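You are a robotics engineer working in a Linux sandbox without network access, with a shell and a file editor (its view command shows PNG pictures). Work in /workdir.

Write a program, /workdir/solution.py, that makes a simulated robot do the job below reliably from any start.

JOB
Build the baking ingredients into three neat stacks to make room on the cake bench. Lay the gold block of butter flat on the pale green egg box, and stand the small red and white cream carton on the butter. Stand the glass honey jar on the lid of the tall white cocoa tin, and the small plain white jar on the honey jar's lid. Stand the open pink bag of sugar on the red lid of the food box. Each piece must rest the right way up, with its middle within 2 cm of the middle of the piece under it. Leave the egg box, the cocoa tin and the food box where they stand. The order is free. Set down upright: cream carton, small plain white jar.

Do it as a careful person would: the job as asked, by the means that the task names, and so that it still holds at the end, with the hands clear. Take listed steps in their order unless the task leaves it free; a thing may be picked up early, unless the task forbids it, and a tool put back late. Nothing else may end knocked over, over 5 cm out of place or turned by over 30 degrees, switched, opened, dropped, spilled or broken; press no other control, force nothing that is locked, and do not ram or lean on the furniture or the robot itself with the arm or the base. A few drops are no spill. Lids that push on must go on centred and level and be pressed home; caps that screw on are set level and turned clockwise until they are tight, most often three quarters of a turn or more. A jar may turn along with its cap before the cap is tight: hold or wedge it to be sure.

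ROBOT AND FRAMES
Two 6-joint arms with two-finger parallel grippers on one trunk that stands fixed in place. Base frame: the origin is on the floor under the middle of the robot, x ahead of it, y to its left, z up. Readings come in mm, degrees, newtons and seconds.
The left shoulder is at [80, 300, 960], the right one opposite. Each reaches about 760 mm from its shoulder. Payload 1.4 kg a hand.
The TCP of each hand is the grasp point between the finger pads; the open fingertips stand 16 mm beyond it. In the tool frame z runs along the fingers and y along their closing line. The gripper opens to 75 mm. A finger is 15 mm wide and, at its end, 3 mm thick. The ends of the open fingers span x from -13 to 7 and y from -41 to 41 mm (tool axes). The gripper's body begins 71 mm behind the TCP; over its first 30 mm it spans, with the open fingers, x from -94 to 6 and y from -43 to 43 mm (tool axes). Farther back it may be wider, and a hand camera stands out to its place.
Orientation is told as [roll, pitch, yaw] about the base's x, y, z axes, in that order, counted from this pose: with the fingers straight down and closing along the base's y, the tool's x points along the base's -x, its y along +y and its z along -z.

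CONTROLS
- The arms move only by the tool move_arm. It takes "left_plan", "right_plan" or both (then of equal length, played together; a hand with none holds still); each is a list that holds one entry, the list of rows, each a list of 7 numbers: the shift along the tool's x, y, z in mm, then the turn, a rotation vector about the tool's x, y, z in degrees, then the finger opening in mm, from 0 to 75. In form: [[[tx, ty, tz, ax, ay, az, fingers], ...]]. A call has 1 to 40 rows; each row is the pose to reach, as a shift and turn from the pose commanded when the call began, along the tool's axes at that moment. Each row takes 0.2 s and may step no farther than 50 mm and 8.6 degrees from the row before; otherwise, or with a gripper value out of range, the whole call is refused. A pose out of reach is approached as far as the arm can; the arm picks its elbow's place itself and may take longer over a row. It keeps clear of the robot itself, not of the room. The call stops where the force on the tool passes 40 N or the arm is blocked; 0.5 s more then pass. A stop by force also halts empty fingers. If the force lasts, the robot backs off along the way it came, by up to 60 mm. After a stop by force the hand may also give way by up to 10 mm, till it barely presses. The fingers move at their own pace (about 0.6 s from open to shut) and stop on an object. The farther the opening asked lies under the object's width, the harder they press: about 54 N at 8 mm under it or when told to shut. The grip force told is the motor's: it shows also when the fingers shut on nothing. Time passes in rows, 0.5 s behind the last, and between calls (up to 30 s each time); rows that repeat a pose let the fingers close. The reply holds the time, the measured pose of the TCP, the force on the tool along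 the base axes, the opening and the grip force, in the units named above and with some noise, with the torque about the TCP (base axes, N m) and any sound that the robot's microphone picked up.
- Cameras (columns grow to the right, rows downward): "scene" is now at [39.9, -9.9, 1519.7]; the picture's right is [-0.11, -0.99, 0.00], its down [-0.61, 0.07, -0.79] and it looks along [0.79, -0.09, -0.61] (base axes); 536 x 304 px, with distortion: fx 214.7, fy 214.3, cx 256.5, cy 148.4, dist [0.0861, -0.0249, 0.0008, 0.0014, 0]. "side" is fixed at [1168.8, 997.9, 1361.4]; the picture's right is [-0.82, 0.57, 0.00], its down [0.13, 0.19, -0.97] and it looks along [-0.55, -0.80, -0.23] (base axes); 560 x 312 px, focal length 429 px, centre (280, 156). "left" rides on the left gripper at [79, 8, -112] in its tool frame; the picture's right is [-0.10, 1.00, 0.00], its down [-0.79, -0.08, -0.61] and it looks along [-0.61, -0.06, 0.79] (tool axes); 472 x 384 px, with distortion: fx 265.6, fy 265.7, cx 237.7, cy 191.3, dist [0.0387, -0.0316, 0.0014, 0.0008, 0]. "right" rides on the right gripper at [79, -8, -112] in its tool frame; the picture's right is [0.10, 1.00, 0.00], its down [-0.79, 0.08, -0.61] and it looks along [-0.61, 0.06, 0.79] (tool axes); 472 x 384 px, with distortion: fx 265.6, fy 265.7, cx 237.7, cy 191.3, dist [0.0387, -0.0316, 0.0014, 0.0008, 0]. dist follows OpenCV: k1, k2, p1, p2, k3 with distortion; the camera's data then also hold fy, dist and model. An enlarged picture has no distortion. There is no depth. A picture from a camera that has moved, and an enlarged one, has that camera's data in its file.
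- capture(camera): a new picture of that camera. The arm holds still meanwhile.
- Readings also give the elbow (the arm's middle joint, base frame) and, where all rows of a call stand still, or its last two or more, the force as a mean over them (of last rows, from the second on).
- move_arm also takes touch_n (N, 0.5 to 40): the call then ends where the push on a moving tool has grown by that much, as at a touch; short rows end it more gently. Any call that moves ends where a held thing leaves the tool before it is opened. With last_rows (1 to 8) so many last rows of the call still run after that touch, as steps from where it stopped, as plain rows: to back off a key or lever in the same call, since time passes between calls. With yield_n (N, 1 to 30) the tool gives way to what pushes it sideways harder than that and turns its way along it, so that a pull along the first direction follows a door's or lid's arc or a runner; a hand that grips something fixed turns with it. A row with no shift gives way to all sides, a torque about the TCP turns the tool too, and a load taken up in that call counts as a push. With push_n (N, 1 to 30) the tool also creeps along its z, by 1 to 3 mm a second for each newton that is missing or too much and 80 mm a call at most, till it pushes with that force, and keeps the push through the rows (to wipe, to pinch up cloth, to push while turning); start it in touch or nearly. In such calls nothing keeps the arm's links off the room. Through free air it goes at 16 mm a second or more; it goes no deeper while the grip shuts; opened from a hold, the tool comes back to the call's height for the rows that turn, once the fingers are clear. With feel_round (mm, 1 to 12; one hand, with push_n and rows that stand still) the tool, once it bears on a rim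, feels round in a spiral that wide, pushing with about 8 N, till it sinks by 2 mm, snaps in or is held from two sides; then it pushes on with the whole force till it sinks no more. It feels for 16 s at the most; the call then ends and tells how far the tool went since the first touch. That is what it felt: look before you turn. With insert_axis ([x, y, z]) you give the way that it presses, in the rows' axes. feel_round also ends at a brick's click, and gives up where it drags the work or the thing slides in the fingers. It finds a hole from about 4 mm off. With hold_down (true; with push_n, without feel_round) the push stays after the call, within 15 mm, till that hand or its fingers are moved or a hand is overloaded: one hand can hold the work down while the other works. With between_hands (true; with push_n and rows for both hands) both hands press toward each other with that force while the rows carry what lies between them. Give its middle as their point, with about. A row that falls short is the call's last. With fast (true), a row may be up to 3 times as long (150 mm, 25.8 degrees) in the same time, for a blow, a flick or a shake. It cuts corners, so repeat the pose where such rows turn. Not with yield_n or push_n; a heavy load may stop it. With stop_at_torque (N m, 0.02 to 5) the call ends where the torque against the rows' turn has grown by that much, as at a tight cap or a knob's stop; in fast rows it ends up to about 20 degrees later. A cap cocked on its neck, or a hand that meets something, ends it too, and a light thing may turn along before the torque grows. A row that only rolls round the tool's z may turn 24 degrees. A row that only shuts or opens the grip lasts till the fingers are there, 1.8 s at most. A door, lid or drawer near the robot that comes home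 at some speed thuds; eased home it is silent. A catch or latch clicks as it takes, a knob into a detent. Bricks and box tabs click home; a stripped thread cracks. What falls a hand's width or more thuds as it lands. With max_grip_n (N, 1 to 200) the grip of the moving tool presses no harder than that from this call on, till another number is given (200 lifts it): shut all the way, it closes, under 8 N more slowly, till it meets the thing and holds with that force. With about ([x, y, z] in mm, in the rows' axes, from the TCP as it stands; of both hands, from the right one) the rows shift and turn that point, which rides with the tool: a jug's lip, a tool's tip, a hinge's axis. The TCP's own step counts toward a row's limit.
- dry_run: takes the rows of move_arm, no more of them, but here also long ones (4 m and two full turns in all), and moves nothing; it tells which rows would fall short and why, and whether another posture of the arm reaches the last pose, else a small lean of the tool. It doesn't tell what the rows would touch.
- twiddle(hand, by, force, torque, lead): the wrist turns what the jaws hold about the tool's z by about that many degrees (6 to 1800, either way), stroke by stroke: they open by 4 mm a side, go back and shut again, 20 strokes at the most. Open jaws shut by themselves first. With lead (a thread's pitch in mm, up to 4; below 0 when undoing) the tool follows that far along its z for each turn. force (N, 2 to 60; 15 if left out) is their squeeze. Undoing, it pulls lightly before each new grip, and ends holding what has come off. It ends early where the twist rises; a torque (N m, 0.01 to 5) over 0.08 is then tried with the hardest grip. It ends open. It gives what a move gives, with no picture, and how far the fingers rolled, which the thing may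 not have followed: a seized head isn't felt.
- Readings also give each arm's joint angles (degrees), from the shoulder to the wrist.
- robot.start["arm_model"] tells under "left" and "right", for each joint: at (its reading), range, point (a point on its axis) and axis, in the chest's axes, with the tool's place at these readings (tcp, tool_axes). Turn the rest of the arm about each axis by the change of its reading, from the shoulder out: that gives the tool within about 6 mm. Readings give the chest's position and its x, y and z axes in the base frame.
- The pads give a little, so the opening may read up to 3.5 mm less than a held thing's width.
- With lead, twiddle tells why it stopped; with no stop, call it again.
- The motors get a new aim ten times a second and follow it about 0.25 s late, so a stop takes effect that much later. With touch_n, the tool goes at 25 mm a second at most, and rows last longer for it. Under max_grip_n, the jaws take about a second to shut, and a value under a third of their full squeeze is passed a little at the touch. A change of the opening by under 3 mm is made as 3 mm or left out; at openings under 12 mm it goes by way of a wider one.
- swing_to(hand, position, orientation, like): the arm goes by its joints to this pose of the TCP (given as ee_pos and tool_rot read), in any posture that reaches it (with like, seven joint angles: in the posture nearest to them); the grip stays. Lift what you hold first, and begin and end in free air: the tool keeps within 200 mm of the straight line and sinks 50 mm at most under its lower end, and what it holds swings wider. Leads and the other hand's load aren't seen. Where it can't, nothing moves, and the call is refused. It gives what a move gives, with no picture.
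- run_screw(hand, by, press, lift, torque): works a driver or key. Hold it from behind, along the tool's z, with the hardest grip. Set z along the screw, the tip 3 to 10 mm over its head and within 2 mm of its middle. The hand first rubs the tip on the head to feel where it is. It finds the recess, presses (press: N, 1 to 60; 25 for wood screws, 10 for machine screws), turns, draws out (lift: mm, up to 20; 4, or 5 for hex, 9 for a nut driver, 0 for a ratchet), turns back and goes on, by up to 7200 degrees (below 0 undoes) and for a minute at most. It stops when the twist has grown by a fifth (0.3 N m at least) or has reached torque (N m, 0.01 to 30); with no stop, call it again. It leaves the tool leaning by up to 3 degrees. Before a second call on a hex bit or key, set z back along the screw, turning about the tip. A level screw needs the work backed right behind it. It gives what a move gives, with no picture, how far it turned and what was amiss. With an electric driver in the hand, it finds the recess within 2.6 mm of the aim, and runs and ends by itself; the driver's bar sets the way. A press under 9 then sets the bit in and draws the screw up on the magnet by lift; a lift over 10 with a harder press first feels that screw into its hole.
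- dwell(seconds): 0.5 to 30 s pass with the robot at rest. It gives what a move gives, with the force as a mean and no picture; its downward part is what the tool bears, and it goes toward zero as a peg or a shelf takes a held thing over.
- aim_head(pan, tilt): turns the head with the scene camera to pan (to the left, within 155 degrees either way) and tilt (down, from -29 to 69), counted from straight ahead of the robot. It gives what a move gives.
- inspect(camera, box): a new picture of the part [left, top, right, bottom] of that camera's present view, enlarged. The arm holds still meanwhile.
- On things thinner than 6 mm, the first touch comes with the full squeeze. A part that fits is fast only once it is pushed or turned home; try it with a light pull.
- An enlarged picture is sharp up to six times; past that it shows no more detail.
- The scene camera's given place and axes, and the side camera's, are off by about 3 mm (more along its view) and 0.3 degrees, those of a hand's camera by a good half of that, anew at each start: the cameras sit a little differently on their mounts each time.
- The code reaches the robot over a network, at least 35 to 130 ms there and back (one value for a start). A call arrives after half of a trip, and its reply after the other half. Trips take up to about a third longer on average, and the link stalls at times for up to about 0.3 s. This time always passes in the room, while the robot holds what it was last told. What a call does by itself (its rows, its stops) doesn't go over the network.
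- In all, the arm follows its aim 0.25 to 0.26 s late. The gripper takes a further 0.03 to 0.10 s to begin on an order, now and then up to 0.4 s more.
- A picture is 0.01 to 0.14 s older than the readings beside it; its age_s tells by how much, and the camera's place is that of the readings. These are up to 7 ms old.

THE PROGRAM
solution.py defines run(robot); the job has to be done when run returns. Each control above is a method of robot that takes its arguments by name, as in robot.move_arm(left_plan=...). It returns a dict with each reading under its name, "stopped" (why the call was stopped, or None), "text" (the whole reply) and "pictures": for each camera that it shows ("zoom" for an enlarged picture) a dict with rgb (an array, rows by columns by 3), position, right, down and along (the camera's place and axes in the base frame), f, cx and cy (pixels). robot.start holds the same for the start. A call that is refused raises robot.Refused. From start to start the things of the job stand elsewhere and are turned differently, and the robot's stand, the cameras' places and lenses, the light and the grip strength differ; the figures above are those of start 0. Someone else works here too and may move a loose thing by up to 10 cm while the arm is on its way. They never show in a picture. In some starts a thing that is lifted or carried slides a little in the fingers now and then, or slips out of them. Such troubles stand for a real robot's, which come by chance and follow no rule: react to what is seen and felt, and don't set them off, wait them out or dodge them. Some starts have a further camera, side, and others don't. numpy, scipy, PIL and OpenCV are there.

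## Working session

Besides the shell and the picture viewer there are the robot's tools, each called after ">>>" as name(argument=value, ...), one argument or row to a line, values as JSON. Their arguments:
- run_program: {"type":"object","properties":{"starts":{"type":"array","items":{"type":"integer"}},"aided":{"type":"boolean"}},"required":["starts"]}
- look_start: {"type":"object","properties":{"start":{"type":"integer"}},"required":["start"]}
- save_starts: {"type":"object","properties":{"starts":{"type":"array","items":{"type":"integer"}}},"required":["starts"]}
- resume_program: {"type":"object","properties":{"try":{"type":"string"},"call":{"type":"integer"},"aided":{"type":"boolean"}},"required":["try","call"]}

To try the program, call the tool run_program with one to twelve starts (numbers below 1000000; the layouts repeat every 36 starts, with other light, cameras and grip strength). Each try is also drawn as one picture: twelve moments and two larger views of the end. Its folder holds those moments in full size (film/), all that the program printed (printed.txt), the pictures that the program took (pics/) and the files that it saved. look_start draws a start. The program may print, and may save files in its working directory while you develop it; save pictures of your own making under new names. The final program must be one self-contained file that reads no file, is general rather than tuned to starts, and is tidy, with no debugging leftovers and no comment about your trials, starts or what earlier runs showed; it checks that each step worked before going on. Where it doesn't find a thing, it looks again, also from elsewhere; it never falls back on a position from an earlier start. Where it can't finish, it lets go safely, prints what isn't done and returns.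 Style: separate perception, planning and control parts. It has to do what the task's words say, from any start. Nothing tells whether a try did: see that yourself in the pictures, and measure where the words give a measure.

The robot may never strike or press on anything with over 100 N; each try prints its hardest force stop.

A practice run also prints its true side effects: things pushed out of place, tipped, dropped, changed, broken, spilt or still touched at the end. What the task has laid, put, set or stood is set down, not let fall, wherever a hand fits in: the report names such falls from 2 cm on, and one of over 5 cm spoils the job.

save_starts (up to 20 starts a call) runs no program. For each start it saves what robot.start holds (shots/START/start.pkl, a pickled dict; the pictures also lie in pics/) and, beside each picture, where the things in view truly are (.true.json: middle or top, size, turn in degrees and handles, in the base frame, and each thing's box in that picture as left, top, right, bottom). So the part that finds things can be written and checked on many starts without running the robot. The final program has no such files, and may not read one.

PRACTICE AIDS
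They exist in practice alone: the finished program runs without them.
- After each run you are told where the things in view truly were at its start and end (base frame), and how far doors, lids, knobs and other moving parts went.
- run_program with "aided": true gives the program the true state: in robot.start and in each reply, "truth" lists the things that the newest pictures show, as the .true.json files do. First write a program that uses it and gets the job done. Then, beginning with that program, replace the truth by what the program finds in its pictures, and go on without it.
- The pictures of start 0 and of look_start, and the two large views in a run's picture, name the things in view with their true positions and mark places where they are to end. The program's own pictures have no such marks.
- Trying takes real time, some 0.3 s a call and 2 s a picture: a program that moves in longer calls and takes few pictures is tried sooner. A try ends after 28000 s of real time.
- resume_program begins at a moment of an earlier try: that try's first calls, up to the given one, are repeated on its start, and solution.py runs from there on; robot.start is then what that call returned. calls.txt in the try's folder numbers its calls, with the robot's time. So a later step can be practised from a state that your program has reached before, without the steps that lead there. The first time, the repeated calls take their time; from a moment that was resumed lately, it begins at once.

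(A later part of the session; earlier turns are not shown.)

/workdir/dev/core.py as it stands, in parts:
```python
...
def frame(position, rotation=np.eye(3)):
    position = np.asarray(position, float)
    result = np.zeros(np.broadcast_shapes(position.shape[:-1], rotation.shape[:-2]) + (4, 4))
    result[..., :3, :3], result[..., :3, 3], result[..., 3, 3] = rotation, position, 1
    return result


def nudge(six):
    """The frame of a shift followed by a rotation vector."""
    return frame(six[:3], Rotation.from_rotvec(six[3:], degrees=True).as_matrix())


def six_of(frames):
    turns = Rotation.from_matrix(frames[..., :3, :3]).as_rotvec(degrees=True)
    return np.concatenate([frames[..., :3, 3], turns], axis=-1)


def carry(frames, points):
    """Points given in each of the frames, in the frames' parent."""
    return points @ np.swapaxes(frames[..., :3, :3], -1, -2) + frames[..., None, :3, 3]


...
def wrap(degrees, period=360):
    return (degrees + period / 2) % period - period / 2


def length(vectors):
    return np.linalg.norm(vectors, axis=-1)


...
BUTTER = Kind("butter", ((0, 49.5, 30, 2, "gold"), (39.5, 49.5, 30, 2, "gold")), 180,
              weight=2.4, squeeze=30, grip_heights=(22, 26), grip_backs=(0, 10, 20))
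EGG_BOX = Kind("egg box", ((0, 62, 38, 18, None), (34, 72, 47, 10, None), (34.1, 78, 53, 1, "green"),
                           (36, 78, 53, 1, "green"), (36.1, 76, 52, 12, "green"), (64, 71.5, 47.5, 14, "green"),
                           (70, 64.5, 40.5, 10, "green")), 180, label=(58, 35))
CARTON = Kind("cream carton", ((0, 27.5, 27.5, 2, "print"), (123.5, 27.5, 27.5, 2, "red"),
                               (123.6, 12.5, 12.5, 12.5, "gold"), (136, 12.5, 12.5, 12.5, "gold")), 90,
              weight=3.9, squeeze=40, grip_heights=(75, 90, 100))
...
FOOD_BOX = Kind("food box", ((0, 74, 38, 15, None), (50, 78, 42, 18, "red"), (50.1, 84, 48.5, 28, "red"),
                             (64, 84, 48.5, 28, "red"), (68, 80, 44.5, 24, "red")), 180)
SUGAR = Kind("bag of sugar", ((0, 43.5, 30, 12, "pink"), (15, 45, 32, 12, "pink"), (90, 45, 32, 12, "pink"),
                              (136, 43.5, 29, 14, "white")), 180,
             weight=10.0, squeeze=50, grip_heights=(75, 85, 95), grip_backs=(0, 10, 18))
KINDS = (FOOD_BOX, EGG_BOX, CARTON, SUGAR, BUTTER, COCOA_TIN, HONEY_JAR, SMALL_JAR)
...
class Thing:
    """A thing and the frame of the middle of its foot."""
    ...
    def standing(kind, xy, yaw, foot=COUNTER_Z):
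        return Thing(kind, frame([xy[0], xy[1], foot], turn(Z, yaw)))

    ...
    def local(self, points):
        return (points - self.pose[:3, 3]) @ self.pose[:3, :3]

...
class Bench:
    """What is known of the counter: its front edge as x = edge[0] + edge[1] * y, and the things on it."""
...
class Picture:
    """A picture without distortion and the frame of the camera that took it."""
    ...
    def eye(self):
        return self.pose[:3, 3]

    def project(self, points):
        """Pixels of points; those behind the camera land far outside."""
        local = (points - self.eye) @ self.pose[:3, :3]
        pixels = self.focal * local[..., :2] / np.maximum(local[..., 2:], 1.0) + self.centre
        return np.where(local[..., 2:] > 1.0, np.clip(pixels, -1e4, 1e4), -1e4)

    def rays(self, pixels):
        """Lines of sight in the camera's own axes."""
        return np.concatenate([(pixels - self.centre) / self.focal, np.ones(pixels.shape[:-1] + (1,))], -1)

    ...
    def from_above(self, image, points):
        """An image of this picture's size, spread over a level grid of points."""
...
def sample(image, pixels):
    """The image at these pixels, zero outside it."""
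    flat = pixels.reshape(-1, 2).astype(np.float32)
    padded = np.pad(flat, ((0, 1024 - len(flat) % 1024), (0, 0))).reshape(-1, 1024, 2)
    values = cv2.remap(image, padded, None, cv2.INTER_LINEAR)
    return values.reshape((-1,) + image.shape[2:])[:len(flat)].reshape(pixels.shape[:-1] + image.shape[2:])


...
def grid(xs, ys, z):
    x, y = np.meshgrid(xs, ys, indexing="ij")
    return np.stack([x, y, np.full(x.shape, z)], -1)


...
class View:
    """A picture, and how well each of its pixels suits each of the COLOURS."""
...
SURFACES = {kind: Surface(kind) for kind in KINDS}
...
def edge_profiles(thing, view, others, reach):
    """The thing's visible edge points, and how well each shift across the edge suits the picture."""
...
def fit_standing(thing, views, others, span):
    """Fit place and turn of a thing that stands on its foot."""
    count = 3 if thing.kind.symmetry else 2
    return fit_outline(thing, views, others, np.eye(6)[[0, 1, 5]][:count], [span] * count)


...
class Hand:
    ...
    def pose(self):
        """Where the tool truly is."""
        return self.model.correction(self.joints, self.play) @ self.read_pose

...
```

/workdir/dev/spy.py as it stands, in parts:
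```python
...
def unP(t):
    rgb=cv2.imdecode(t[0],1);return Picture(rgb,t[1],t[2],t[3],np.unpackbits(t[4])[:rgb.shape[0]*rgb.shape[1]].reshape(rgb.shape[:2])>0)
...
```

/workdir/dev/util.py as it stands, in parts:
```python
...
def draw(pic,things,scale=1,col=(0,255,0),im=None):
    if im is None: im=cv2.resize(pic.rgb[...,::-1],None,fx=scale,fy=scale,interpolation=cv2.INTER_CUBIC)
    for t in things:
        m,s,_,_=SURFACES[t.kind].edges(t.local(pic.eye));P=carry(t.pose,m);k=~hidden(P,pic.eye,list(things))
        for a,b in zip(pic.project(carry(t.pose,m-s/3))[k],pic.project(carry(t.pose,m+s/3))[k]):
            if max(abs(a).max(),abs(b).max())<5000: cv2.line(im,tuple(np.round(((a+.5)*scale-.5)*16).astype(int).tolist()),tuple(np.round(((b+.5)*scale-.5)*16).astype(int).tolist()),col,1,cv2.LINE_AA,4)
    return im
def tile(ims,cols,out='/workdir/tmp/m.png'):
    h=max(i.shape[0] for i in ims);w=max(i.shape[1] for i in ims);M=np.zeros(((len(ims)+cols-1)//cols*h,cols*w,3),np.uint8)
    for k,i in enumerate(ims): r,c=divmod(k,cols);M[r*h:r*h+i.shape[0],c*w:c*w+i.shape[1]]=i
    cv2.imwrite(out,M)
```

```bash
cd /workdir; cat dev/spy.py dev/ed.py dev/build.py dev/util.py
```

```text
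"""Dev-only logging round the program in core.py."""
import sys,pickle,time,json,traceback,warnings; sys.path.insert(0,'/workdir/dev')
import core
from core import *
from xlib import watchdog
warnings.simplefilter('ignore')
np.set_printoptions(linewidth=220,suppress=True,precision=1)
NAMES={'butter pack':BUTTER,'egg box':EGG_BOX,'light cream carton':CARTON,'honey jar':HONEY_JAR,'small jar':SMALL_JAR,'bag of sugar':SUGAR,'cocoa tin':COCOA_TIN,'food box':FOOD_BOX}
class Spy:
    def __init__(s,robot):
        s.r=robot;s.start=robot.start;s.Refused=robot.Refused;s.truth={};s.t=0;s.n=0;s.last=robot.start;s.note(robot.start);s.rec=[]
    def note(s,r):
        s.t=r.get('time_s',s.t)
        if 'left_ee_pos' in r: s.last=r
        T={NAMES[o['name']]:o for o in r.get('truth') or [] if o['name'] in NAMES}
        for o in r.get('truth') or []:
            k,h=(FOOD_BOX,68) if o['name']=='lid' and o['size'][0]>160 else (SMALL_JAR,70) if o['name']=='jar lid' else (COCOA_TIN,129) if o['name']=='lid' and 80<o['size'][0]<95 else (None,0)
            if k and k not in T: z=o['foot_top_z'][1];T[k]=dict(o,centre=[*o['centre'][:2],z-h/2-2],foot_top_z=[z-h,z])
        for k,o in T.items():
            old=s.truth.get(k);s.truth[k]=o
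            if old and (length(np.subtract(old['centre'],o['centre']))>2.5 or abs(old['tilt']-o['tilt'])>1):
                print(f'      truth {k.name}: {old["centre"]} -> {o["centre"]} foot {o["foot_top_z"][0]} yaw {o["yaw"]} tilt {o["tilt"]}')
    def __getattr__(s,name):
        f=getattr(s.r,name)
        def call(**kw):
            try: r=f(**kw)
            except s.Refused as e: print('      ! refused',name,e);raise
            s.n+=1;s.note(r)
            for k in r:
                if 'reach' in k or 'sound' in k or 'heard' in k: print('      !',k,r[k])
            if r.get('stopped'): print('      ! stopped',r['stopped'])
            return r
        return call
def true_thing(spy,k):
    o=spy.truth.get(k)
    return o and Thing.standing(k,o['centre'][:2],o['yaw'],o['foot_top_z'][0])
def wrap_method(cls,name,before=None,after=None):
    f=getattr(cls,name)
    def g(*a,**kw):
        if before: before(*a,**kw)
        r=f(*a,**kw)
        if after: after(r,*a,**kw)
        return r
    setattr(cls,name,g)
def say(m): return m and f'{m.piece.kind.name}:{m.side} grip{m.grip} pick{m.pick[:4]} place{m.place[:4]} cost {m.cost:.1f}'+('' if m.goal.foot>915 else ' PARK')
P=lambda p:(cv2.imencode('.png',p.rgb)[1],p.pose,p.focal,p.centre,np.packbits(p.valid))
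def unP(t):
    rgb=cv2.imdecode(t[0],1);return Picture(rgb,t[1],t[2],t[3],np.unpackbits(t[4])[:rgb.shape[0]*rgb.shape[1]].reshape(rgb.shape[:2])>0)
def run(robot,verbose=True,seconds=5000):
    sys.stdout=open('log.txt','w',buffering=1);watchdog(seconds);spy=Spy(robot);T=lambda:f'[{spy.t:6.1f} #{spy.n}]'
    def state(h): return f'{h.side[0]} at{h.pose[:3,3]} err{h.error} dq{(h.kinematics.inverse(h.command)[0]-h.joints)} gap {length(h.command[:3,3]-h.read_pose[:3,3]):.0f} {f"B{h.sag_at(h.stance):.0f}" if h.bears else ""} open {h.opening} f{np.array(spy.last[h.side+"_wrist_force"])}'
    if verbose: wrap_method(Hand,'go',after=lambda r,h,*l:print(T(),'  go',len(l),l[-1].pace,state(h)))
    wrap_method(Hand,'settle',after=lambda r,h,*a:print(T(),f' settled {r:.1f} F',h.friction*10,'b',h.bias*10))
    wrap_method(Hand,'_set_fingers',after=lambda r,h,*a,**k:print(T(),' fingers',a,k,state(h),spy.last[h.side+'_grasp_force']))
    wrap_method(Planner,'next_move',after=lambda r,*a:print(T(),'MOVE',say(r)))
    wrap_method(Calibration,'add_all',after=lambda r,c,s:(print(T(),'CAL',len(c.fixes),c.errors[[0,1,2,3,4,5,12,13,14]]),record('cal',None,errors=c.errors,sight=[(P(x.picture),x.joints,x.play) for x in s])))
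    def record(tag,L,**more):
        d=dict(tag=tag,n=spy.n,truth={k.name:o for k,o in spy.truth.items()},**more)
        if L: d.update(casts=dict(L.casts),edge=L.bench.edge,bench={k.name:t.pose for k,t in L.bench.things.items()},beliefs={k.name:b for k,b in L.beliefs.items()})
        pickle.dump(d,REC);REC.flush()
    REC=open('rec.pkl','wb')
    wrap_method(Lookout,'__init__',after=lambda r,L,*a:record('pano',L,pic=P(L.panorama),model=spy.start['arm_model'],chest=(spy.start['chest position'],spy.start['chest axes'])))
    wrap_method(Lookout,'scene_view',after=lambda r,L,*a:record('scene',L,pic=P(r.picture),why=sys._getframe(2).f_code.co_name,held=[(h.load.kind.name,h.pose@h.load.pose) for h in L.hands.values() if h.load is not None]))
    wrap_method(Lookout,'hand_view',after=lambda r,L,h,s:record('hand',L,pic=P(r.picture),side=h.side,pose=h.pose))
    wrap_method(Lookout,'load_picture',after=lambda r,L,h:record('load',L,pic=P(r[0]),kind=r[1].kind.name,held=r[1].pose,side=h.side,pose=h.pose,bears=h.bears))
    def off(t):
        tt=true_thing(spy,t.kind);k=t.kind
        return f'{t.pose[:3,3]-tt.pose[:3,3]}'+(f'{wrap(t.yaw-tt.yaw,k.symmetry):.0f}d' if k.symmetry else '') if tt else f'@{t.pose[:3,3]}'
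    F=[]
    wrap_method(Lookout,'_follow',after=lambda r,L,k,v,b:F.append(f'{k.name[:5]} {r[1]:.2f} {off(r[0])}'))
    def flush(tag): print(T(),tag,' | '.join(F));F.clear()
    wrap_method(Lookout,'search',before=lambda L,v:(F and flush('SURVEY'),setattr(L,'was',L.bench.missing)),after=lambda r,L,v:L.was and print(T(),'SEARCH',' | '.join(f'{k.name[:5]} {L.beliefs[k]:.2f} {off(L.bench.things[k])}' if k in L.bench.things else f'{k.name[:5]} LOST' for k in L.was)))
    wrap_method(Lookout,'look_closely',after=lambda r,L,h,k:(flush('REVIEW'),print(T(),'CLOSE',k.name,off(r))))
    wrap_method(Lookout,'check_support',after=lambda r,*a:flush('SUPPORT'))
    def slid(r,b,a):
        tb=true_thing(spy,a[1].kind);print(T(),'SLIDE',a[1].kind.name,r,*(('true foot-held',round(tb.foot-a[1].foot,1),'tilt',spy.truth[tb.kind]['tilt']) if tb else ()))
    wrap_method(core,'slide_between',after=slid)
    if HOOK: HOOK(spy)
    try: core.run(spy)
    except Exception: traceback.print_exc(file=sys.stdout)
    print(T(),'END cpu',time.process_time())
HOOK=None
import os;os.chdir('/workdir')
def sub(path,old,new,count=1):
    t=open(path).read();assert old in t,(path,old);open(path,'w').write(t.replace(old,new) if count==0 else t.replace(old,new,count))
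def between(path,a,b,new):
    t=open(path).read();i=t.index(a);j=t.index(b,i) if b else len(t);open(path,'w').write(t[:i]+new+t[j:])
G,T,PI,CO,OU,FI,CA,EY,PL,CT,JB=['src/'+n+'.py' for n in '10_geometry 20_things 30_pictures 40_colour 42_outline 44_find 50_calib 55_eyes 60_planning 70_control 80_job'.split()]
import glob
def text(): return ''.join(open(f).read() for f in sorted(glob.glob('/workdir/src/[0-9]*.py')))
def build():
    t=text(); open('/workdir/dev/core.py','w').write(t); return t
if __name__=='__main__': build()
import sys,pickle,time,json,glob,os; sys.path.insert(0,'/workdir/dev')
import build; build.build()
from core import *
np.set_printoptions(linewidth=200,suppress=True,precision=2)
NAMES={'butter pack':BUTTER,'egg box':EGG_BOX,'light cream carton':CARTON,'honey jar':HONEY_JAR,'small jar':SMALL_JAR,'bag of sugar':SUGAR,'cocoa tin':COCOA_TIN,'food box':FOOD_BOX}
def true_things(truth):
    out={}
    for o in truth:
        if o['name'] in NAMES:
            k=NAMES[o['name']];out[k]=Thing.standing(k,o['centre'][:2],o['yaw'],o['foot_top_z'][0])
        if o['name']=='lid' and o['size'][0]>160 and FOOD_BOX not in out: out[FOOD_BOX]=Thing.standing(FOOD_BOX,o['centre'][:2],o['yaw'])
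        if o['name']=='jar lid' and SMALL_JAR not in out: out[SMALL_JAR]=Thing.standing(SMALL_JAR,o['centre'][:2],o['yaw'],o['foot_top_z'][1]-70)
    return out
def shot(n):
    st=pickle.load(open(f'/workdir/shots/{n}/start.pkl','rb'));tr=[]
    for c in('scene','side'):
        f=f'/workdir/shots/{n}/pics/000_{c}.true.json'
        if os.path.exists(f): tr+=json.load(open(f))['things']
    return st,true_things(tr)
def draw(pic,things,scale=1,col=(0,255,0),im=None):
    if im is None: im=cv2.resize(pic.rgb[...,::-1],None,fx=scale,fy=scale,interpolation=cv2.INTER_CUBIC)
    for t in things:
        m,s,_,_=SURFACES[t.kind].edges(t.local(pic.eye));P=carry(t.pose,m);k=~hidden(P,pic.eye,list(things))
        for a,b in zip(pic.project(carry(t.pose,m-s/3))[k],pic.project(carry(t.pose,m+s/3))[k]):
            if max(abs(a).max(),abs(b).max())<5000: cv2.line(im,tuple(np.round(((a+.5)*scale-.5)*16).astype(int).tolist()),tuple(np.round(((b+.5)*scale-.5)*16).astype(int).tolist()),col,1,cv2.LINE_AA,4)
    return im
def tile(ims,cols,out='/workdir/tmp/m.png'):
    h=max(i.shape[0] for i in ims);w=max(i.shape[1] for i in ims);M=np.zeros(((len(ims)+cols-1)//cols*h,cols*w,3),np.uint8)
    for k,i in enumerate(ims): r,c=divmod(k,cols);M[r*h:r*h+i.shape[0],c*w:c*w+i.shape[1]]=i
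    cv2.imwrite(out,M)
```

```bash
cd /workdir; cat > dev/recs.py <<'EOF'
from util import *
import spy
BY={k.name:k for k in KINDS}
def load(run):
    out=[]
    with open(f'/workdir/runs/{run}/rec.pkl','rb') as f:
        while True:
            try: out.append(pickle.load(f))
            except EOFError: break
    return out
def truth(d): return {BY[n]:Thing.standing(BY[n],o['centre'][:2],o['yaw'],o['foot_top_z'][0]) for n,o in d['truth'].items()}
def bench(d): return Bench(d['edge'],{BY[n]:Thing(BY[n],p) for n,p in d['bench'].items()})
def view(d): return View(spy.unP(d['pic']),d['casts'].get(d.get('side','scene'),np.ones(3)))
def crop(pic,t,margin=25,size=330):
    px=pic.project(carry(t.pose,SURFACES[t.kind].corners.reshape(-1,3)));lo,hi=px.min(0)-margin,px.max(0)+margin;c=(lo+hi)/2;s=size/(hi-lo).max()
    M=np.array([[s,0,size/2-s*c[0]],[0,s,size/2-s*c[1]]]);rgb=cv2.warpAffine(pic.rgb,M,(size,size),flags=cv2.INTER_CUBIC)
    return Picture(rgb,pic.pose,pic.focal*s,pic.centre*s+M[:,2],cv2.warpAffine(pic.valid.astype(np.uint8),M,(size,size))>0)
def offset(d):
    """scene frame minus truth, from the things on the counter"""
    B,Tr=bench(d),truth(d);v=[B.things[k].xy-Tr[k].xy for k in (BUTTER,EGG_BOX,FOOD_BOX,CARTON) if k in Tr and k in B.things and length(B.things[k].xy-Tr[k].xy)<25]
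    return np.median(v,axis=0)
EOF
cat > dev/tsug.py <<'EOF'
from recs import *
ims=[]
for run in sys.argv[1:]:
    R=load(run)
    for i,d in enumerate(R):
        if d['tag']=='hand' and any(x['tag']=='load' and x['kind']=='bag of sugar' for x in R[i+1:i+2]):
            Tr=truth(d);t=Tr[SUGAR];o=offset(d);t=Thing.standing(SUGAR,t.xy+o,t.yaw)
            print(run,d['truth']['bag of sugar'],o)
            for dd in (R[i-1],d):
                p=crop(spy.unP(dd['pic']),t);ims.append(p.rgb[...,::-1]);ims.append(draw(p,[t]))
tile(ims,4)
EOF
export OMP_NUM_THREADS=1; cd dev; timeout 300 python3 tsug.py 021_start12 021_start16 021_start15 021_start23
```

```text
021_start12 {'name': 'bag of sugar', 'centre': [478.0, -60.0, 979.0], 'size': [91.0, 64.0, 138.0], 'yaw': 0.0, 'tilt': 0, 'foot_top_z': [910.0, 1048.0]} [10.8  0.5]
021_start16 {'name': 'bag of sugar', 'centre': [530.0, -32.0, 979.0], 'size': [91.0, 64.0, 138.0], 'yaw': 0.0, 'tilt': 0, 'foot_top_z': [910.0, 1048.0]} [6.2 3.9]
021_start15 {'name': 'bag of sugar', 'centre': [513.0, -50.0, 979.0], 'size': [91.0, 64.0, 138.0], 'yaw': 0.0, 'tilt': 0, 'foot_top_z': [910.0, 1048.0]} [-2.4 -2.2]
021_start23 {'name': 'bag of sugar', 'centre': [487.0, -39.0, 979.0], 'size': [91.0, 64.0, 138.0], 'yaw': 0.0, 'tilt': 0, 'foot_top_z': [910.0, 1048.0]} [-5.5  4.5]
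```

View /workdir/tmp/m.png

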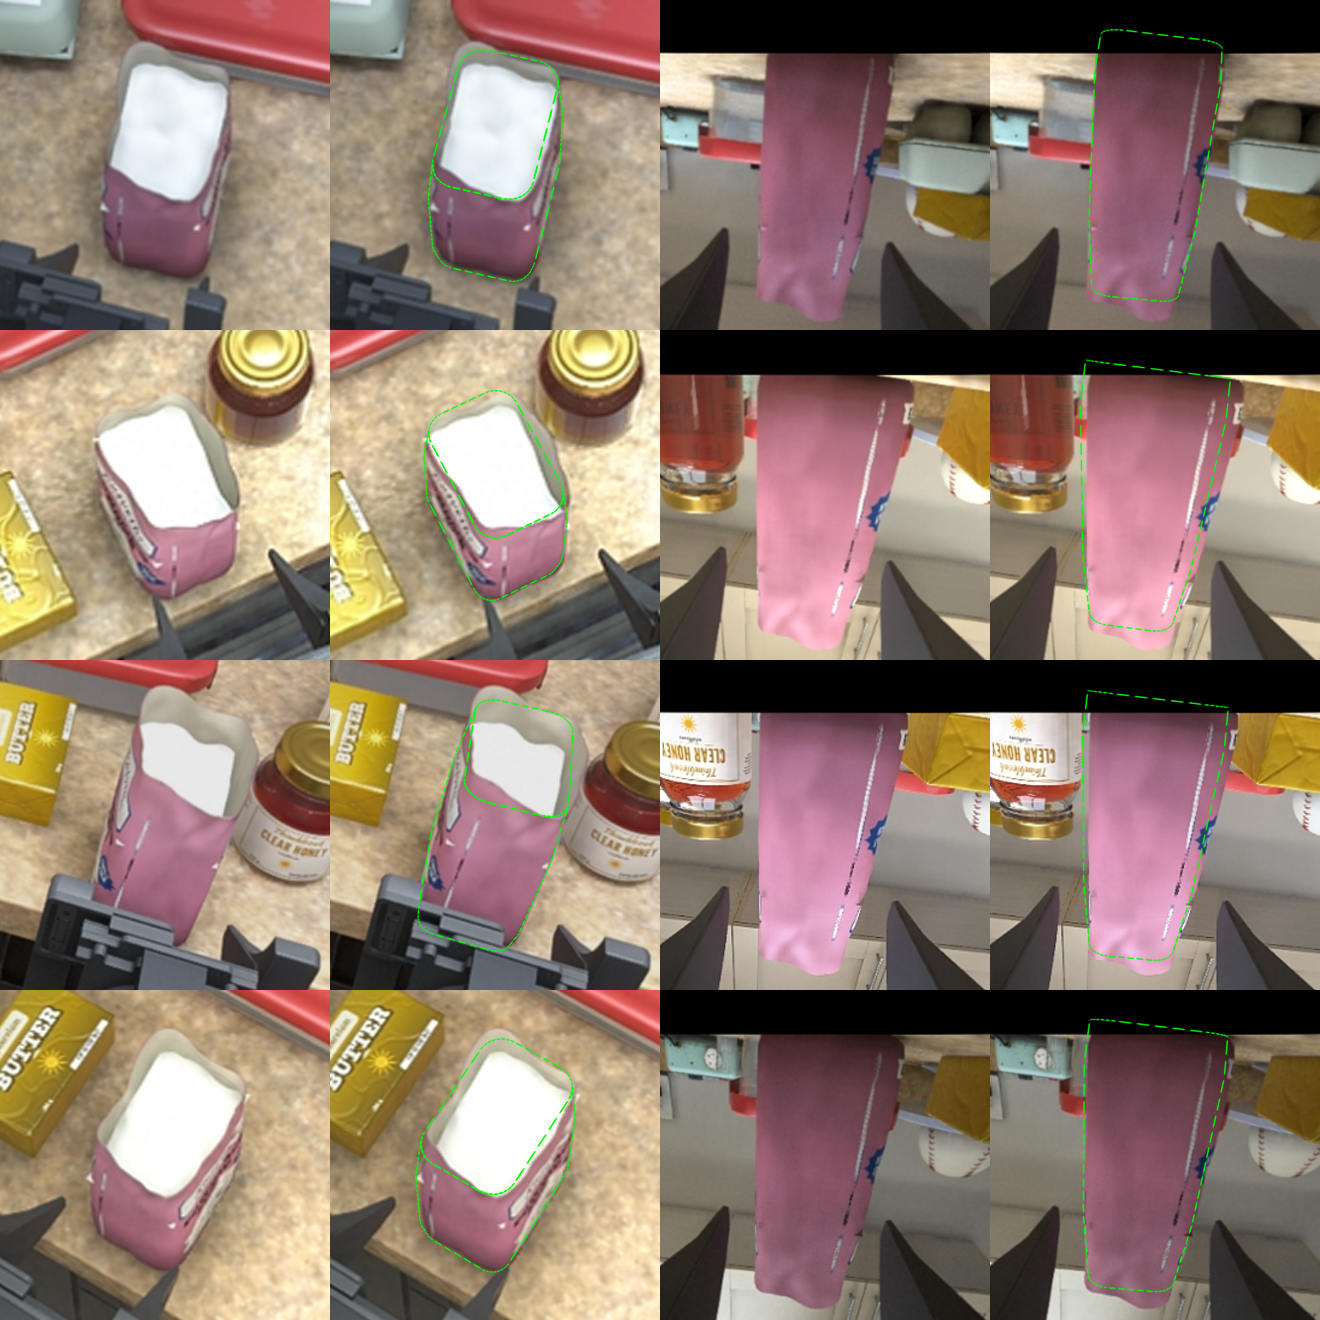

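```bash
cd /workdir; awk '/MOVE bag/{p=1} p{print; n++} n>26{exit}' runs/021_start16/log.txt | cut -c1-260
```

```text
[ 105.1 #70] MOVE bag of sugar:right grip[75.  0. 90.] pick[535.4 -31.6 985.   -4.7] place[ 716.   -37.4 1053.     6. ] cost 2.3
[ 126.1 #71]   go 2 42.0 r at[458.4 -26.3 985.3] err[-2.8  1.2 -0.3 -0.1  0.2 -0.2] dq[-0.   0.4 -0.7  0.9 -0.1  0.4] gap 3  open 75.0 f[-3.2 -1.7  2. ]
[ 127.1 #72]   go 1 10.0 r at[455.7 -26.4 981.5] err[-0.1  1.3  3.5  0.5 -0.6  0.2] dq[ 0.2 -0.5  0.1 -0.2  0.2 -0.1] gap 4  open 75.0 f[ 1.6  0.4 -1.8]
[ 128.1 #73]   go 1 10.0 r at[456.3 -25.5 984.7] err[-0.6  0.4  0.3 -0.1  0.   0.1] dq[ 0.2 -0.5  0.1 -0.7 -0.  -0.3] gap 5  open 75.0 f[ 0.8  0.7 -1.4]
[ 128.1 #73]  settled 0.8 F [2.  5.3 6.6 3.9 2.2 3.3] b [ 1.9 -0.6 -0.  -3.4  0.3 -0.3]
[ 128.1 #82] REVIEW food  0.86 [6.  2.6 0. ]-0d | egg b 0.46 [6.7 3.9 0. ]0d | cream 0.44 [6.  4.5 0. ]1d | bag o 0.29 [5.4 0.3 0. ]-3d | butte 0.61 [5.6 4.8 0. ]0d | cocoa 0.61 [3.1 2.8 0. ] | honey 0.21 [5.1 2.5 0. ] | small 0.23 [3.1 3.4 0. ]
[ 128.1 #82] CLOSE bag of sugar [5.4 2.1 0. ]-9d
[ 132.0 #83]   go 1 10.0 r at[475.1 -18.  987.9] err[ 1.  -2.7 -2.9 -0.5  0.6 -0.3] dq[-0.2  0.4 -0.6  0.9  0.1  0.1] gap 3  open 75.0 f[-3.8 -3.3  1.2]
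[ 133.0 #84]   go 1 10.0 r at[475.8 -21.  983. ] err[ 0.3  0.3  2.   0.3 -0.3 -0.1] dq[-0.1 -0.1  0.2  0.3  0.2  0.1] gap 2  open 75.0 f[ 1.   3.1 -0.4]
[ 134.0 #85]   go 1 10.0 r at[476.2 -20.5 985.6] err[-0.1 -0.2 -0.6 -0.4  0.3 -0.1] dq[ 0.1 -0.1 -0.7 -0.2  0.3 -0.2] gap 6  open 75.0 f[-1.1 -1.2 -0.5]
[ 134.0 #85]  settled 0.7 F [3.4 5.3 6.5 3.5 2.5 2.3] b [ 1.  -0.6 -0.4 -0.2  0.7 -0.3]
[ 136.8 #86]   go 1 10.0 r at[534.3 -26.7 988.8] err[ 1.1 -3.2 -3.8 -0.2  0.3 -0.6] dq[-0.4  0.8 -0.6  0.3  0.2  0. ] gap 6  open 75.0 f[-3.8 -2.4  1.2]
[ 137.8 #87]   go 1 10.0 r at[534.7 -27.4 987.8] err[ 0.6 -2.5 -2.8 -0.4  0.5 -0.7] dq[-0.4  0.9  0.2  0.7  1.   0.2] gap 14  open 75.0 f[0.9 1.9 2.7]
[ 138.8 #88]   go 1 10.0 r at[535.4 -27.  986.9] err[-0.1 -3.  -1.9 -0.5  0.5 -0.6] dq[-0.5  0.8 -0.5  1.   1.1  0.1] gap 10  open 75.0 f[-4.9 -2.7  1. ]
[ 139.8 #89]   go 1 10.0 r at[535.5 -27.2 987. ] err[-0.1 -2.7 -2.  -0.5  0.5 -0.5] dq[-0.6 -0.1  0.2  1.4  1.4 -0.3] gap 11  open 75.0 f[ 0.   2.2 -0.3]
[ 140.8 #90]   go 1 10.0 r at[535.5 -27.3 986.9] err[-0.1 -2.6 -1.9 -0.5  0.4 -0.5] dq[-0.6 -0.2  0.3  1.8  1.7 -0.3] gap 14  open 75.0 f[0.7 3.7 0.5]
[ 141.8 #91]   go 1 10.0 r at[535.5 -27.6 986.7] err[-0.1 -2.3 -1.7 -0.5  0.4 -0.5] dq[-0.6 -0.1  0.3  2.2  2.1 -0.3] gap 15  open 75.0 f[-0.5  2.2  0.4]
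[ 141.8 #91]  settled 2.9 F [ 7.   7.8  5.4 14.  11.2  2.8] b [-1.6  0.9 -0.2  6.9  8.  -0.5]
[ 143.6 #92]  fingers (0.0,) {'max_grip_n': 50} r at[535.5 -27.  985.9] err[-0.1 -2.9 -0.9 -0.8  0.2 -0.6] dq[-0.6 -0.   0.3  1.6  2.3 -0.9] gap 15  open 60.0 f[-0.2  1.7 -1.1] 49.5
      truth bag of sugar: [530.0, -34.0, 979.0] -> [714.0, -57.0, 1047.0] foot 978.0 yaw 8.0 tilt 0
[ 151.8 #94]   go 6 10.0 r at[ 720.2  -45.5 1054.9] err[-4.2  8.2 -4.9 -0.9  0.9  0.7] dq[ 0.1  0.9  0.7  2.9 -0.1 -0.8] gap 28  open 60.0 f[-0.3  0.4  1. ]
[ 152.8 #95]   go 1 10.0 r at[ 722.1  -49.3 1055.8] err[-2.   3.8 -0.9 -0.7  0.2  0.3] dq[-0.3 -0.5 -0.5  2.4 -0.1 -1. ] gap 5  open 60.0 f[ 0.4 -0.1 -2.7]
[ 154.6 #96]  fingers (75.0,) {} r at[ 722.1  -49.  1055.7] err[-1.9  3.4 -0.8 -0.9  0.2  0.2] dq[-0.3 -0.5 -0.7  2.6 -0.  -1.2] gap 5  open 75.0 f[2.1 1.3 1. ] 0.1
[ 157.8 #97]   go 1 10.0 r at[ 640.8  -57.  1050.9] err[-0.2  3.1  4.   0.2 -0.3  1.2] dq[ 0.3 -0.9  0.3 -0.5  0.6 -0.2] gap 10  open 75.0 f[4.8 2.4 0.2]
[ 165.9 #98]   go 2 42.0 r at[ 125.3 -515.3 1028.5] err[ 4.7 -4.7  1.5 -2.  -1.1  0.5] dq[-0.3  0.2 -0.3  0.3 -0.  -0.2] gap 1  open 75.0 f[ 0.9  2.  -2.1]
[ 166.9 #107] SURVEY egg b 0.46 [6.7 3.9 0. ]0d | cream 0.45 [6.  4.5 0. ]1d | bag o 0.17 [-5.7 10.1  0. ]-10d | butte 0.60 [5.6 3.9 0. ]0d | cocoa 0.62 [3.1 2.8 0. ] | honey 0.23 [4.6 2.9 0. ] | small 0.21 [3.1 3.4 0. ]
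[ 166.9 #107] MOVE butter:left grip[26.  0. 80.] pick[558.6  78.9 936.    0.4] place[ 689.7  282.9 1006.   -48. ] cost 4.2
```

```bash
cd /workdir; for s in 12 13 15 18 20 22 23; do echo == $s; awk '/MOVE bag/{p=1;print;next} p&&/MOVE|END/{exit} p{print}' runs/021_start$s/log.txt | grep -E "MOVE|CLOSE|fingers|go [3-9]|truth" | cut -c1-220; done
```

```text
== 12
[ 246.7 #160] MOVE bag of sugar:right grip[75. 10. 75.] pick[480.1 -61.9 985.   -1.8] place[ 613.9  -93.6 1053.    24. ] cost 2.1
[ 256.2 #168] CLOSE bag of sugar [12.1 -2.3  0. ]-4d
[ 267.6 #174]  fingers (0.0,) {'max_grip_n': 50} r at[481.  -59.4 984.6] err[-0.9 -2.1  0.4 -0.3 -0.  -0.7] dq[ 0.2 -0.8  0.4  0.3  0.9 -0. ] gap 5  open 60.1 f[ 3.4  3.4 -0.4] 52.0
      truth bag of sugar: [477.0, -62.0, 979.0] -> [609.0, -99.0, 1047.0] foot 978.0 yaw 26.0 tilt 0
[ 275.3 #176]   go 7 10.0 r at[ 614.1  -94.9 1052.3] err[-0.2  1.3 -2.3  0.   0.4 -0.2] dq[-0.1  0.6  0.5  0.6 -0.  -0. ] gap 12  open 60.1 f[ 0.9 -0.6  5. ]
[ 277.9 #178]  fingers (75.0,) {} r at[ 614.   -95.  1052.5] err[ 0.1  0.1 -0.2  0.1  0.3 -0.2] dq[ 0.2  0.2 -0.6  0.9  0.3  0.4] gap 1  open 75.1 f[-0.8 -0.6 -0.2] 0.1
== 13
[ 104.7 #72] MOVE bag of sugar:right grip[75.  0. 85.] pick[ 477.6 -118.7  985.     6.8] place[ 655.5  -89.1 1053.    18. ] cost 0.7
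[ 124.7 #82] CLOSE bag of sugar [-4.5  2.2  0. ]2d
[ 134.4 #86]  fingers (0.0,) {'max_grip_n': 50} r at[ 476.8 -117.1  984.3] err[-0.3  0.3  0.7  0.2 -0.2 -0.1] dq[-0.1  0.5 -0.4 -0.3  0.3 -0.4] gap 2  open 59.8 f[-3.4 -2.3  1.3] 50.5
      truth bag of sugar: [481.0, -119.0, 979.0] -> [658.0, -93.0, 1047.0] foot 978.0 yaw 17.0 tilt 0
[ 142.1 #88]   go 7 10.0 r at[ 654.3  -89.  1052.4] err[ 1.2 -0.1 -2.4  0.1  0.4 -0.5] dq[-0.2  0.9  0.1  0.7  0.2 -0. ] gap 14  open 59.8 f[-1.2 -0.7  1.1]
[ 144.5 #90]  fingers (75.0,) {} r at[ 654.8  -89.6 1053.2] err[-0.5  0.6 -0.8 -0.1  0.1  0. ] dq[ 0.4 -0.  -0.5  0.3  0.7  0.2] gap 4  open 74.9 f[-4.5 -2.  -2.1] 0.1
== 15
[ 105.9 #74] MOVE bag of sugar:right grip[75. 10. 90.] pick[502.7 -53.9 985.   -1.8] place[ 699.5    3.5 1053.    24. ] cost 2.0
[ 126.1 #83] CLOSE bag of sugar [-1.2 -2.6  0. ]-6d
[ 134.7 #86]  fingers (0.0,) {'max_grip_n': 50} r at[502.  -49.4 985.8] err[-0.1 -2.2 -0.8 -0.3  0.  -0.5] dq[-0.2  0.7 -0.3 -0.1  0.2 -0.7] gap 4  open 60.1 f[-2.9 -1.3  0.7] 49.7
      truth bag of sugar: [512.0, -50.0, 979.0] -> [711.0, 6.0, 1047.0] foot 977.0 yaw 27.0 tilt 1
[ 142.3 #88]   go 7 10.0 r at[ 700.5    4.1 1055.2] err[-1.  -0.6 -5.2 -0.4  1.3 -0.1] dq[-0.2  0.6  0.6  1.2 -0.3 -0. ] gap 18  open 60.1 f[-5.1 -1.9  1. ]
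[ 145.0 #90]  fingers (75.0,) {} r at[ 701.2    3.1 1058.7] err[-0.7  1.  -3.5 -0.3  0.4  0.4] dq[-0.1  0.4 -0.2  0.1  0.   0. ] gap 4  open 75.0 f[-6.2 -2.9 -1.5] 0.0
== 18
[ 102.7 #68] MOVE bag of sugar:right grip[75. 18. 90.] pick[ 533.1 -156.3  985.    -0.8] place[ 695.9  -99.6 1053.    18. ] cost 9.1
[ 124.0 #77] CLOSE bag of sugar [-4.8 -2.4  0. ]-3d
[ 133.1 #81]  fingers (0.0,) {'max_grip_n': 50} r at[ 524.9 -152.2  983. ] err[ 1.4 -0.4  2.   0.1 -0.3 -0.2] dq[-0.3 -0.3  0.1  0.3  0.1  0.1] gap 3  open 60.0 f[ 0.3  1.4 -0.1] 45.3
      truth bag of sugar: [549.0, -151.0, 979.0] -> [716.0, -93.0, 1047.0] foot 978.0 yaw 21.0 tilt 0
[ 140.5 #83]   go 7 10.0 r at[ 695.8 -102.2 1052. ] err[ 0.1  2.6 -2.  -0.1  0.1 -0.1] dq[-0.   0.6  0.6  0.1  0.1  0. ] gap 12  open 60.0 f[1.2 1.9 2. ]
[ 143.1 #85]  fingers (75.0,) {} r at[ 695.7 -102.3 1052.4] err[ 0.   0.1 -0.4 -0.1  0.1 -0. ] dq[ 0.2 -0.1 -0.4  0.3  0.5 -0. ] gap 4  open 75.0 f[ 0.  -0.9 -0.3] 0.2
== 20
[ 101.6 #68] MOVE bag of sugar:right grip[75. 10. 80.] pick[ 559.7 -139.4  985.    -3.6] place[ 694.8  -88.1 1053.    18. ] cost 1.3
[ 119.7 #77] CLOSE bag of sugar [-4.   5.8  0. ]-1d
[ 128.4 #81]  fingers (0.0,) {'max_grip_n': 50} r at[ 557.9 -135.5  985.4] err[ 0.1 -0.5 -0.4  0.1  0.  -0.2] dq[-0.3  0.6 -0.5  0.  -0.2 -0.2] gap 4  open 59.6 f[-4.8 -1.2  1.2] 49.0
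      truth bag of sugar: [572.0, -142.0, 979.0] -> [709.0, -92.0, 1047.0] foot 978.0 yaw 19.0 tilt 0
[ 136.2 #83]   go 6 10.0 r at[ 695.   -88.4 1053.5] err[-0.2  0.3 -3.5 -0.1  0.5 -0.1] dq[-0.3  0.9  0.5  0.7 -0.3 -0.3] gap 17  open 59.6 f[-0.4  0.6  2.9]
[ 139.2 #85]  fingers (75.0,) {} r at[ 695.   -88.2 1053.8] err[ 0.  -0.2 -0.3 -0.   0.1 -0.2] dq[ 0.1  0.7 -0.6  0.4  0.6  0.2] gap 5  open 74.8 f[-0.4 -0.4  0.6] 0.1
== 22
[ 201.3 #137] MOVE bag of sugar:left grip[75. 10. 80.] pick[568.4 -23.1 985.    0.1] place[ 696.1    9.1 1053.   -24. ] cost 2.5
[ 210.9 #145] CLOSE bag of sugar [-4.8 -7.1  0. ]6d
[ 223.1 #152]  fingers (0.0,) {'max_grip_n': 50} l at[567.1 -26.4 984.4] err[ 0.1  0.4  0.6 -0.1 -0.1  0.3] dq[ 0.2 -0.2  0.6  0.1  0.5 -0.3] gap 4  open 60.3 f[ 1.3 -1.1  0.5] 51.4
      truth bag of sugar: [581.0, -18.0, 979.0] -> [712.0, 16.0, 1047.0] foot 977.0 yaw -24.0 tilt 1
[ 230.9 #154]   go 7 10.0 l at[ 699.8    8.3 1057.8] err[-3.7  0.7 -7.8  1.2  1.9  0.1] dq[-0.   0.4  0.7  2.5 -0.1 -0.4] gap 22  open 59.6 f[ 5.2 -2.6  4.3]
[ 233.5 #156]  fingers (75.0,) {} l at[ 701.6    8.2 1056.9] err[-1.8  0.1  0.8  0.4  0.4 -0.1] dq[ 0.3  0.3 -0.6  1.3  0.5 -0.4] gap 4  open 74.5 f[-4.5  2.9 -1.2] 0.1
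== 23
[ 158.5 #97] MOVE bag of sugar:right grip[75.  0. 85.] pick[482.6 -37.2 985.   -0.7] place[ 655.4  -35.4 1053.    24. ] cost 1.6
[ 168.0 #106] CLOSE bag of sugar [-4.1  1.1  0. ]-8d
[ 183.6 #115]  fingers (0.0,) {'max_grip_n': 50} r at[482.9 -35.8 984.5] err[ 0.  -2.1  0.5 -0.5  0.  -0.5] dq[-0.2 -0.5 -0.2  0.3  2.  -1. ] gap 9  open 60.5 f[0.1 1.3 0. ] 44.8
      truth bag of sugar: [487.0, -41.0, 979.0] -> [663.0, -49.0, 1047.0] foot 978.0 yaw 26.0 tilt 0
[ 191.5 #117]   go 6 10.0 r at[ 657.9  -37.6 1052.6] err[-2.5  2.2 -2.6 -0.3  0.6  0.4] dq[-0.1  0.7  0.8  1.2 -0.3 -0.7] gap 20  open 60.3 f[2.5 0.8 1.2]
[ 194.6 #119]  fingers (75.0,) {} r at[ 659.1  -39.9 1052.9] err[-1.2  2.2 -0.3 -0.3 -0.5  0.5] dq[-0.2  0.1 -0.1 -0.1 -0.4 -0.9] gap 2  open 75.0 f[0.9 0.4 0.2] 0.0
```

```bash
cd /workdir; cat > dev/tsug2.py <<'EOF'
from recs import *
ims=[]
for s in (12,13,15,16,18,20,22,23):
    R=load(f'021_start{s}')
    d=[d for d in R if d['tag']=='scene'][0];d2=[d for d in R if d['tag']=='hand'][0]
    t=truth(d)[SUGAR];o=offset(d2);t=Thing.standing(SUGAR,t.xy+o,t.yaw);p=spy.unP(d['pic']);print(s,t.local(p.eye))
    g=grid(np.arange(80,-80,-.5),np.arange(80,-80,-.5),1046)+np.r_[t.xy,0]
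    im=p.from_above(p.rgb,g)[...,::-1].copy()
    cv2.rectangle(im,(160-64,160-91),(160+64,160+91),(0,255,0),1);cv2.drawMarker(im,(160,160),(0,0,255))
    ims.append(im)
tile([cv2.resize(i,None,fx=1.1,fy=1.1) for i in ims],4)
EOF
export OMP_NUM_THREADS=1; cd dev; timeout 300 python3 tsug2.py
```

```text
12 [-502.6 -129.4 1340.4]
13 [-251.3  218.8 1024.9]
15 [-478.6   79.4  601.4]
16 [-371.5  197.1 1348. ]
18 [-510.9  151.9  611.7]
20 [-527.4  122.5  609.4]
22 [-325.9   -1.2 1027.8]
23 [-315.  -177.4  992.1]
```

View /workdir/tmp/m.png

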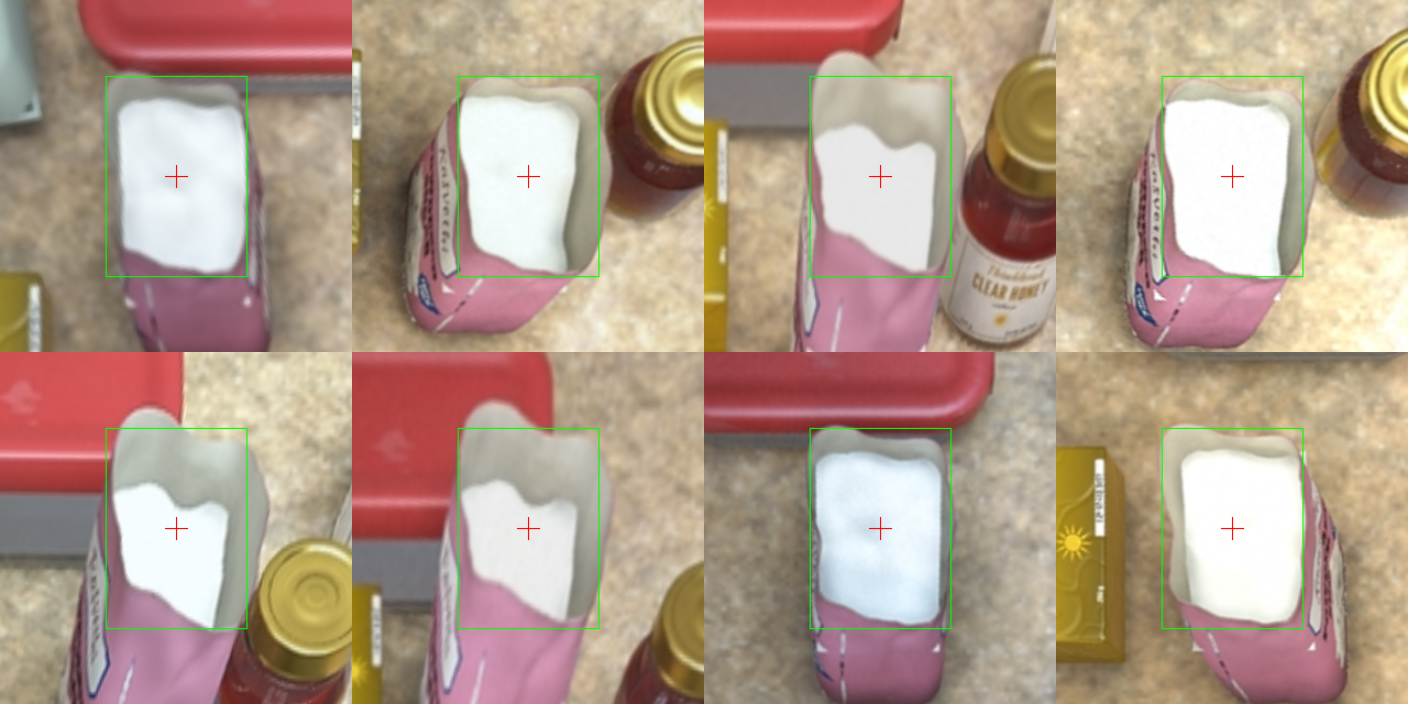

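```bash
cd /workdir; cat > dev/mkfit.py <<'EOF'
"""Views with cameras corrected to the truth frame."""
from recs import *
from scipy.optimize import minimize
def edge_sets(things,V,reach,kinds):
    out=[]
    for k in kinds:
        if k not in things: continue
        t=things[k];p,o,prof,w,res=edge_profiles(t,V,[x for x in things.values() if x is not t],reach)
        if len(p): out.append((p,o,prof,w,V.picture.project(p)))
    return out
def score(sets,pic,sig=0):
    s=0
    for p,o,prof,w,px in sets:
        col=np.sum((pic.project(p)-px)*o,-1)+prof.shape[1]//2
        s+=sample(prof,np.stack([col,np.arange(len(p))],-1))@w
    return s
def correct(V,things,o):
    pic0=V.picture;V.picture=replace(pic0,pose=frame(-np.r_[o,0])@pic0.pose);c=np.r_[600,0,930]
    for reach,sig in((6,2.5),(3,1.0),(2,.5)):
        sets=edge_sets(things,V,reach,[k for k in KINDS if k is not SUGAR]);base=V.picture
        sets=[(p,o_,cv2.GaussianBlur(prof,(31,1),sig*2),w,px) for p,o_,prof,w,px in sets]
        mv=lambda x:replace(base,pose=frame(c)@nudge(x*[1,1,1,.1,.1,.1])@frame(-c)@base.pose)
        def f(x):
            q=mv(x);d=six_of(np.linalg.inv(pic0.pose)@q.pose)
            return -score(sets,q)+1.5*np.sum((d/[3,3,5,.3,.3,.3])**2)
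        r=minimize(f,np.zeros(6),method='Powell',options=dict(xtol=.05,ftol=1e-5,maxfev=1500));V.picture=mv(r.x)
    return V.picture.pose
def on_counter(pic,px):
    r=pic.rays(px)@pic.pose[:3,:3].T;return pic.eye+r*(910-pic.eye[2])/r[...,2:]
out={}
if os.path.exists('/workdir/tmp/corr.pkl'): out=pickle.load(open('/workdir/tmp/corr.pkl','rb'))
for run in sys.argv[1:]:
    R=load(run);d=[d for d in R if d['tag']=='scene'][0];d2=[d for d in R if d['tag']=='hand'][0]
    V=view(d);pic0=V.picture;Tr=truth(d);pose=correct(V,Tr,offset(d2))
    P=grid(np.arange(450,760,50),np.arange(-400,401,50),910.).reshape(-1,3);Q=on_counter(pic0,V.picture.project(P))
    print(run,six_of(np.linalg.inv(pic0.pose)@pose),'warp range',(Q-P).min(0)[:2],(Q-P).max(0)[:2])
    line=[]
    for k,t in Tr.items():
        f,q,_=fit_standing(t,[V],[x for x in Tr.values() if x is not t],5);line.append(f'{k.name[:5]} {f.xy-t.xy} {wrap(f.yaw-t.yaw,180):.0f}d {q:.2f}')
    print('   ',' | '.join(sorted(line)))
    out[run]=(pic0.pose,pose)
pickle.dump(out,open('/workdir/tmp/corr.pkl','wb'))
EOF
export OMP_NUM_THREADS=1; cd dev; sed -i 's/precision=2/precision=1/' util.py; timeout 500 python3 mkfit.py 021_start{12,13,15,16,18,20,22,23}
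```

```text
021_start12 [-0.4  1.  -3.8 -0.4 -0.1  0.3] warp range [ 9.  -0.6] [14.9  1.8]
    bag o [ 0.8 -1.7] -1d 0.44 | butte [0.  1.7] 0d 0.54 | cocoa [0. 0.] 0d 0.59 | cream [0. 0.] 0d 0.51 | egg b [-0.8  0. ] 0d 0.52 | food  [0.8 0. ] 0d 0.88 | honey [0.8 0. ] 0d 0.32 | small [-0.5 -0.2] 0d 0.31
021_start13 [-0.8 -2.6 -1.8  0.1 -0.1  0. ] warp range [-5.2 -0.6] [-4.   1.9]
    bag o [ 0.5 -0.6] 6d 0.31 | butte [0. 0.] 0d 0.54 | cocoa [0. 0.] 0d 0.46 | cream [-0.1  0.7] -2d 0.55 | egg b [0. 0.] 0d 0.50 | food  [0.4 0. ] 0d 0.89 | honey [0. 0.] 0d 0.31 | small [-0.8  0. ] 0d 0.27
021_start15 [ 1.6 -3.2  1.4 -0.1 -0.2 -0. ] warp range [-3.6 -3.3] [-1.4 -1.7]
    bag o [ 2.6 -2. ] -1d 0.30 | butte [0.1 0.3] 0d 0.73 | cocoa [-0.8  0. ] 0d 0.42 | cream [-0.2  0.2] -1d 0.48 | egg b [-1.9 -0.4] -1d 0.31 | food  [0.8 0. ] 0d 0.85 | honey [ 2.5 -1.7] 0d 0.29 | small [-1.7  0. ] 0d 0.24
021_start16 [ 0.5 -1.2  0.9 -0.2  0.2 -0.3] warp range [3.2 2.9] [8.  5.1]
    bag o [ 0.8 -3.3] -5d 0.30 | butte [0.2 0.2] 1d 0.68 | cocoa [-0.4 -0.2] 0d 0.56 | cream [0.5 0.5] 1d 0.59 | egg b [-0.2  0. ] 0d 0.61 | food  [ 0.4 -0.2] 0d 0.90 | honey [ 1.1 -1.3] 0d 0.33 | small [-0.8  0. ] 0d 0.20
021_start18 [-0.9 -1.3  2.4 -0.2 -0.2 -0.3] warp range [-2.1 -4.5] [6.7 0.4]
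    bag o [ 2.  -2.5] -0d 0.32 | butte [0.  0.6] 0d 0.69 | cocoa [-1.7  0. ] 0d 0.57 | cream [0. 0.] 0d 0.53 | egg b [ 0.  -0.5] 0d 0.47 | food  [ 0.8 -0.8] 0d 0.87 | honey [ 1.4 -0.5] 0d 0.38 | small [-2.5  0. ] 0d 0.23
021_start20 [ 1.  -2.6 -1.2  0.2  0.2 -0.1] warp range [-7.4  2.5] [-4.2  8.2]
    bag o [ 2.5 -2.5] -2d 0.32 | butte [0.  0.5] 1d 0.72 | cocoa [-0.8 -0.8] 0d 0.49 | cream [0.7 0.5] 2d 0.53 | egg b [-1.7  0. ] 0d 0.38 | food  [1.7 0. ] 0d 0.85 | honey [ 2.5 -0.8] 0d 0.27 | small [-1.7  0. ] 0d 0.26
021_start22 [-1.3 -2.2 -4.8  0.2 -0.1 -0.1] warp range [-6.2 -8.1] [-2.5 -2.5]
    bag o [ 0.  -0.8] 0d 0.26 | butte [0.  0.6] -0d 0.54 | cocoa [-0.4  0. ] 0d 0.44 | cream [0.5 0.2] -0d 0.46 | egg b [-0.2 -0.2] -0d 0.39 | food  [0.8 0. ] 0d 0.79 | honey [ 0.  -0.5] 0d 0.32 | small [-0.8  0. ] 0d 0.30
021_start23 [ 0.6 -3.   1.4 -0.   0.3  0.2] warp range [-6.9  3.6] [-3.9  5.9]
    bag o [ 0.8 -2.5] -3d 0.38 | butte [0.  0.4] 0d 0.65 | cocoa [-0.2  0.1] 0d 0.47 | cream [0.  0.2] -1d 0.52 | egg b [-0.5  0. ] 0d 0.46 | food  [0.8 0. ] 0d 0.89 | honey [-0.2 -0.2] 0d 0.32 | small [-0.8  0. ] 0d 0.28
```

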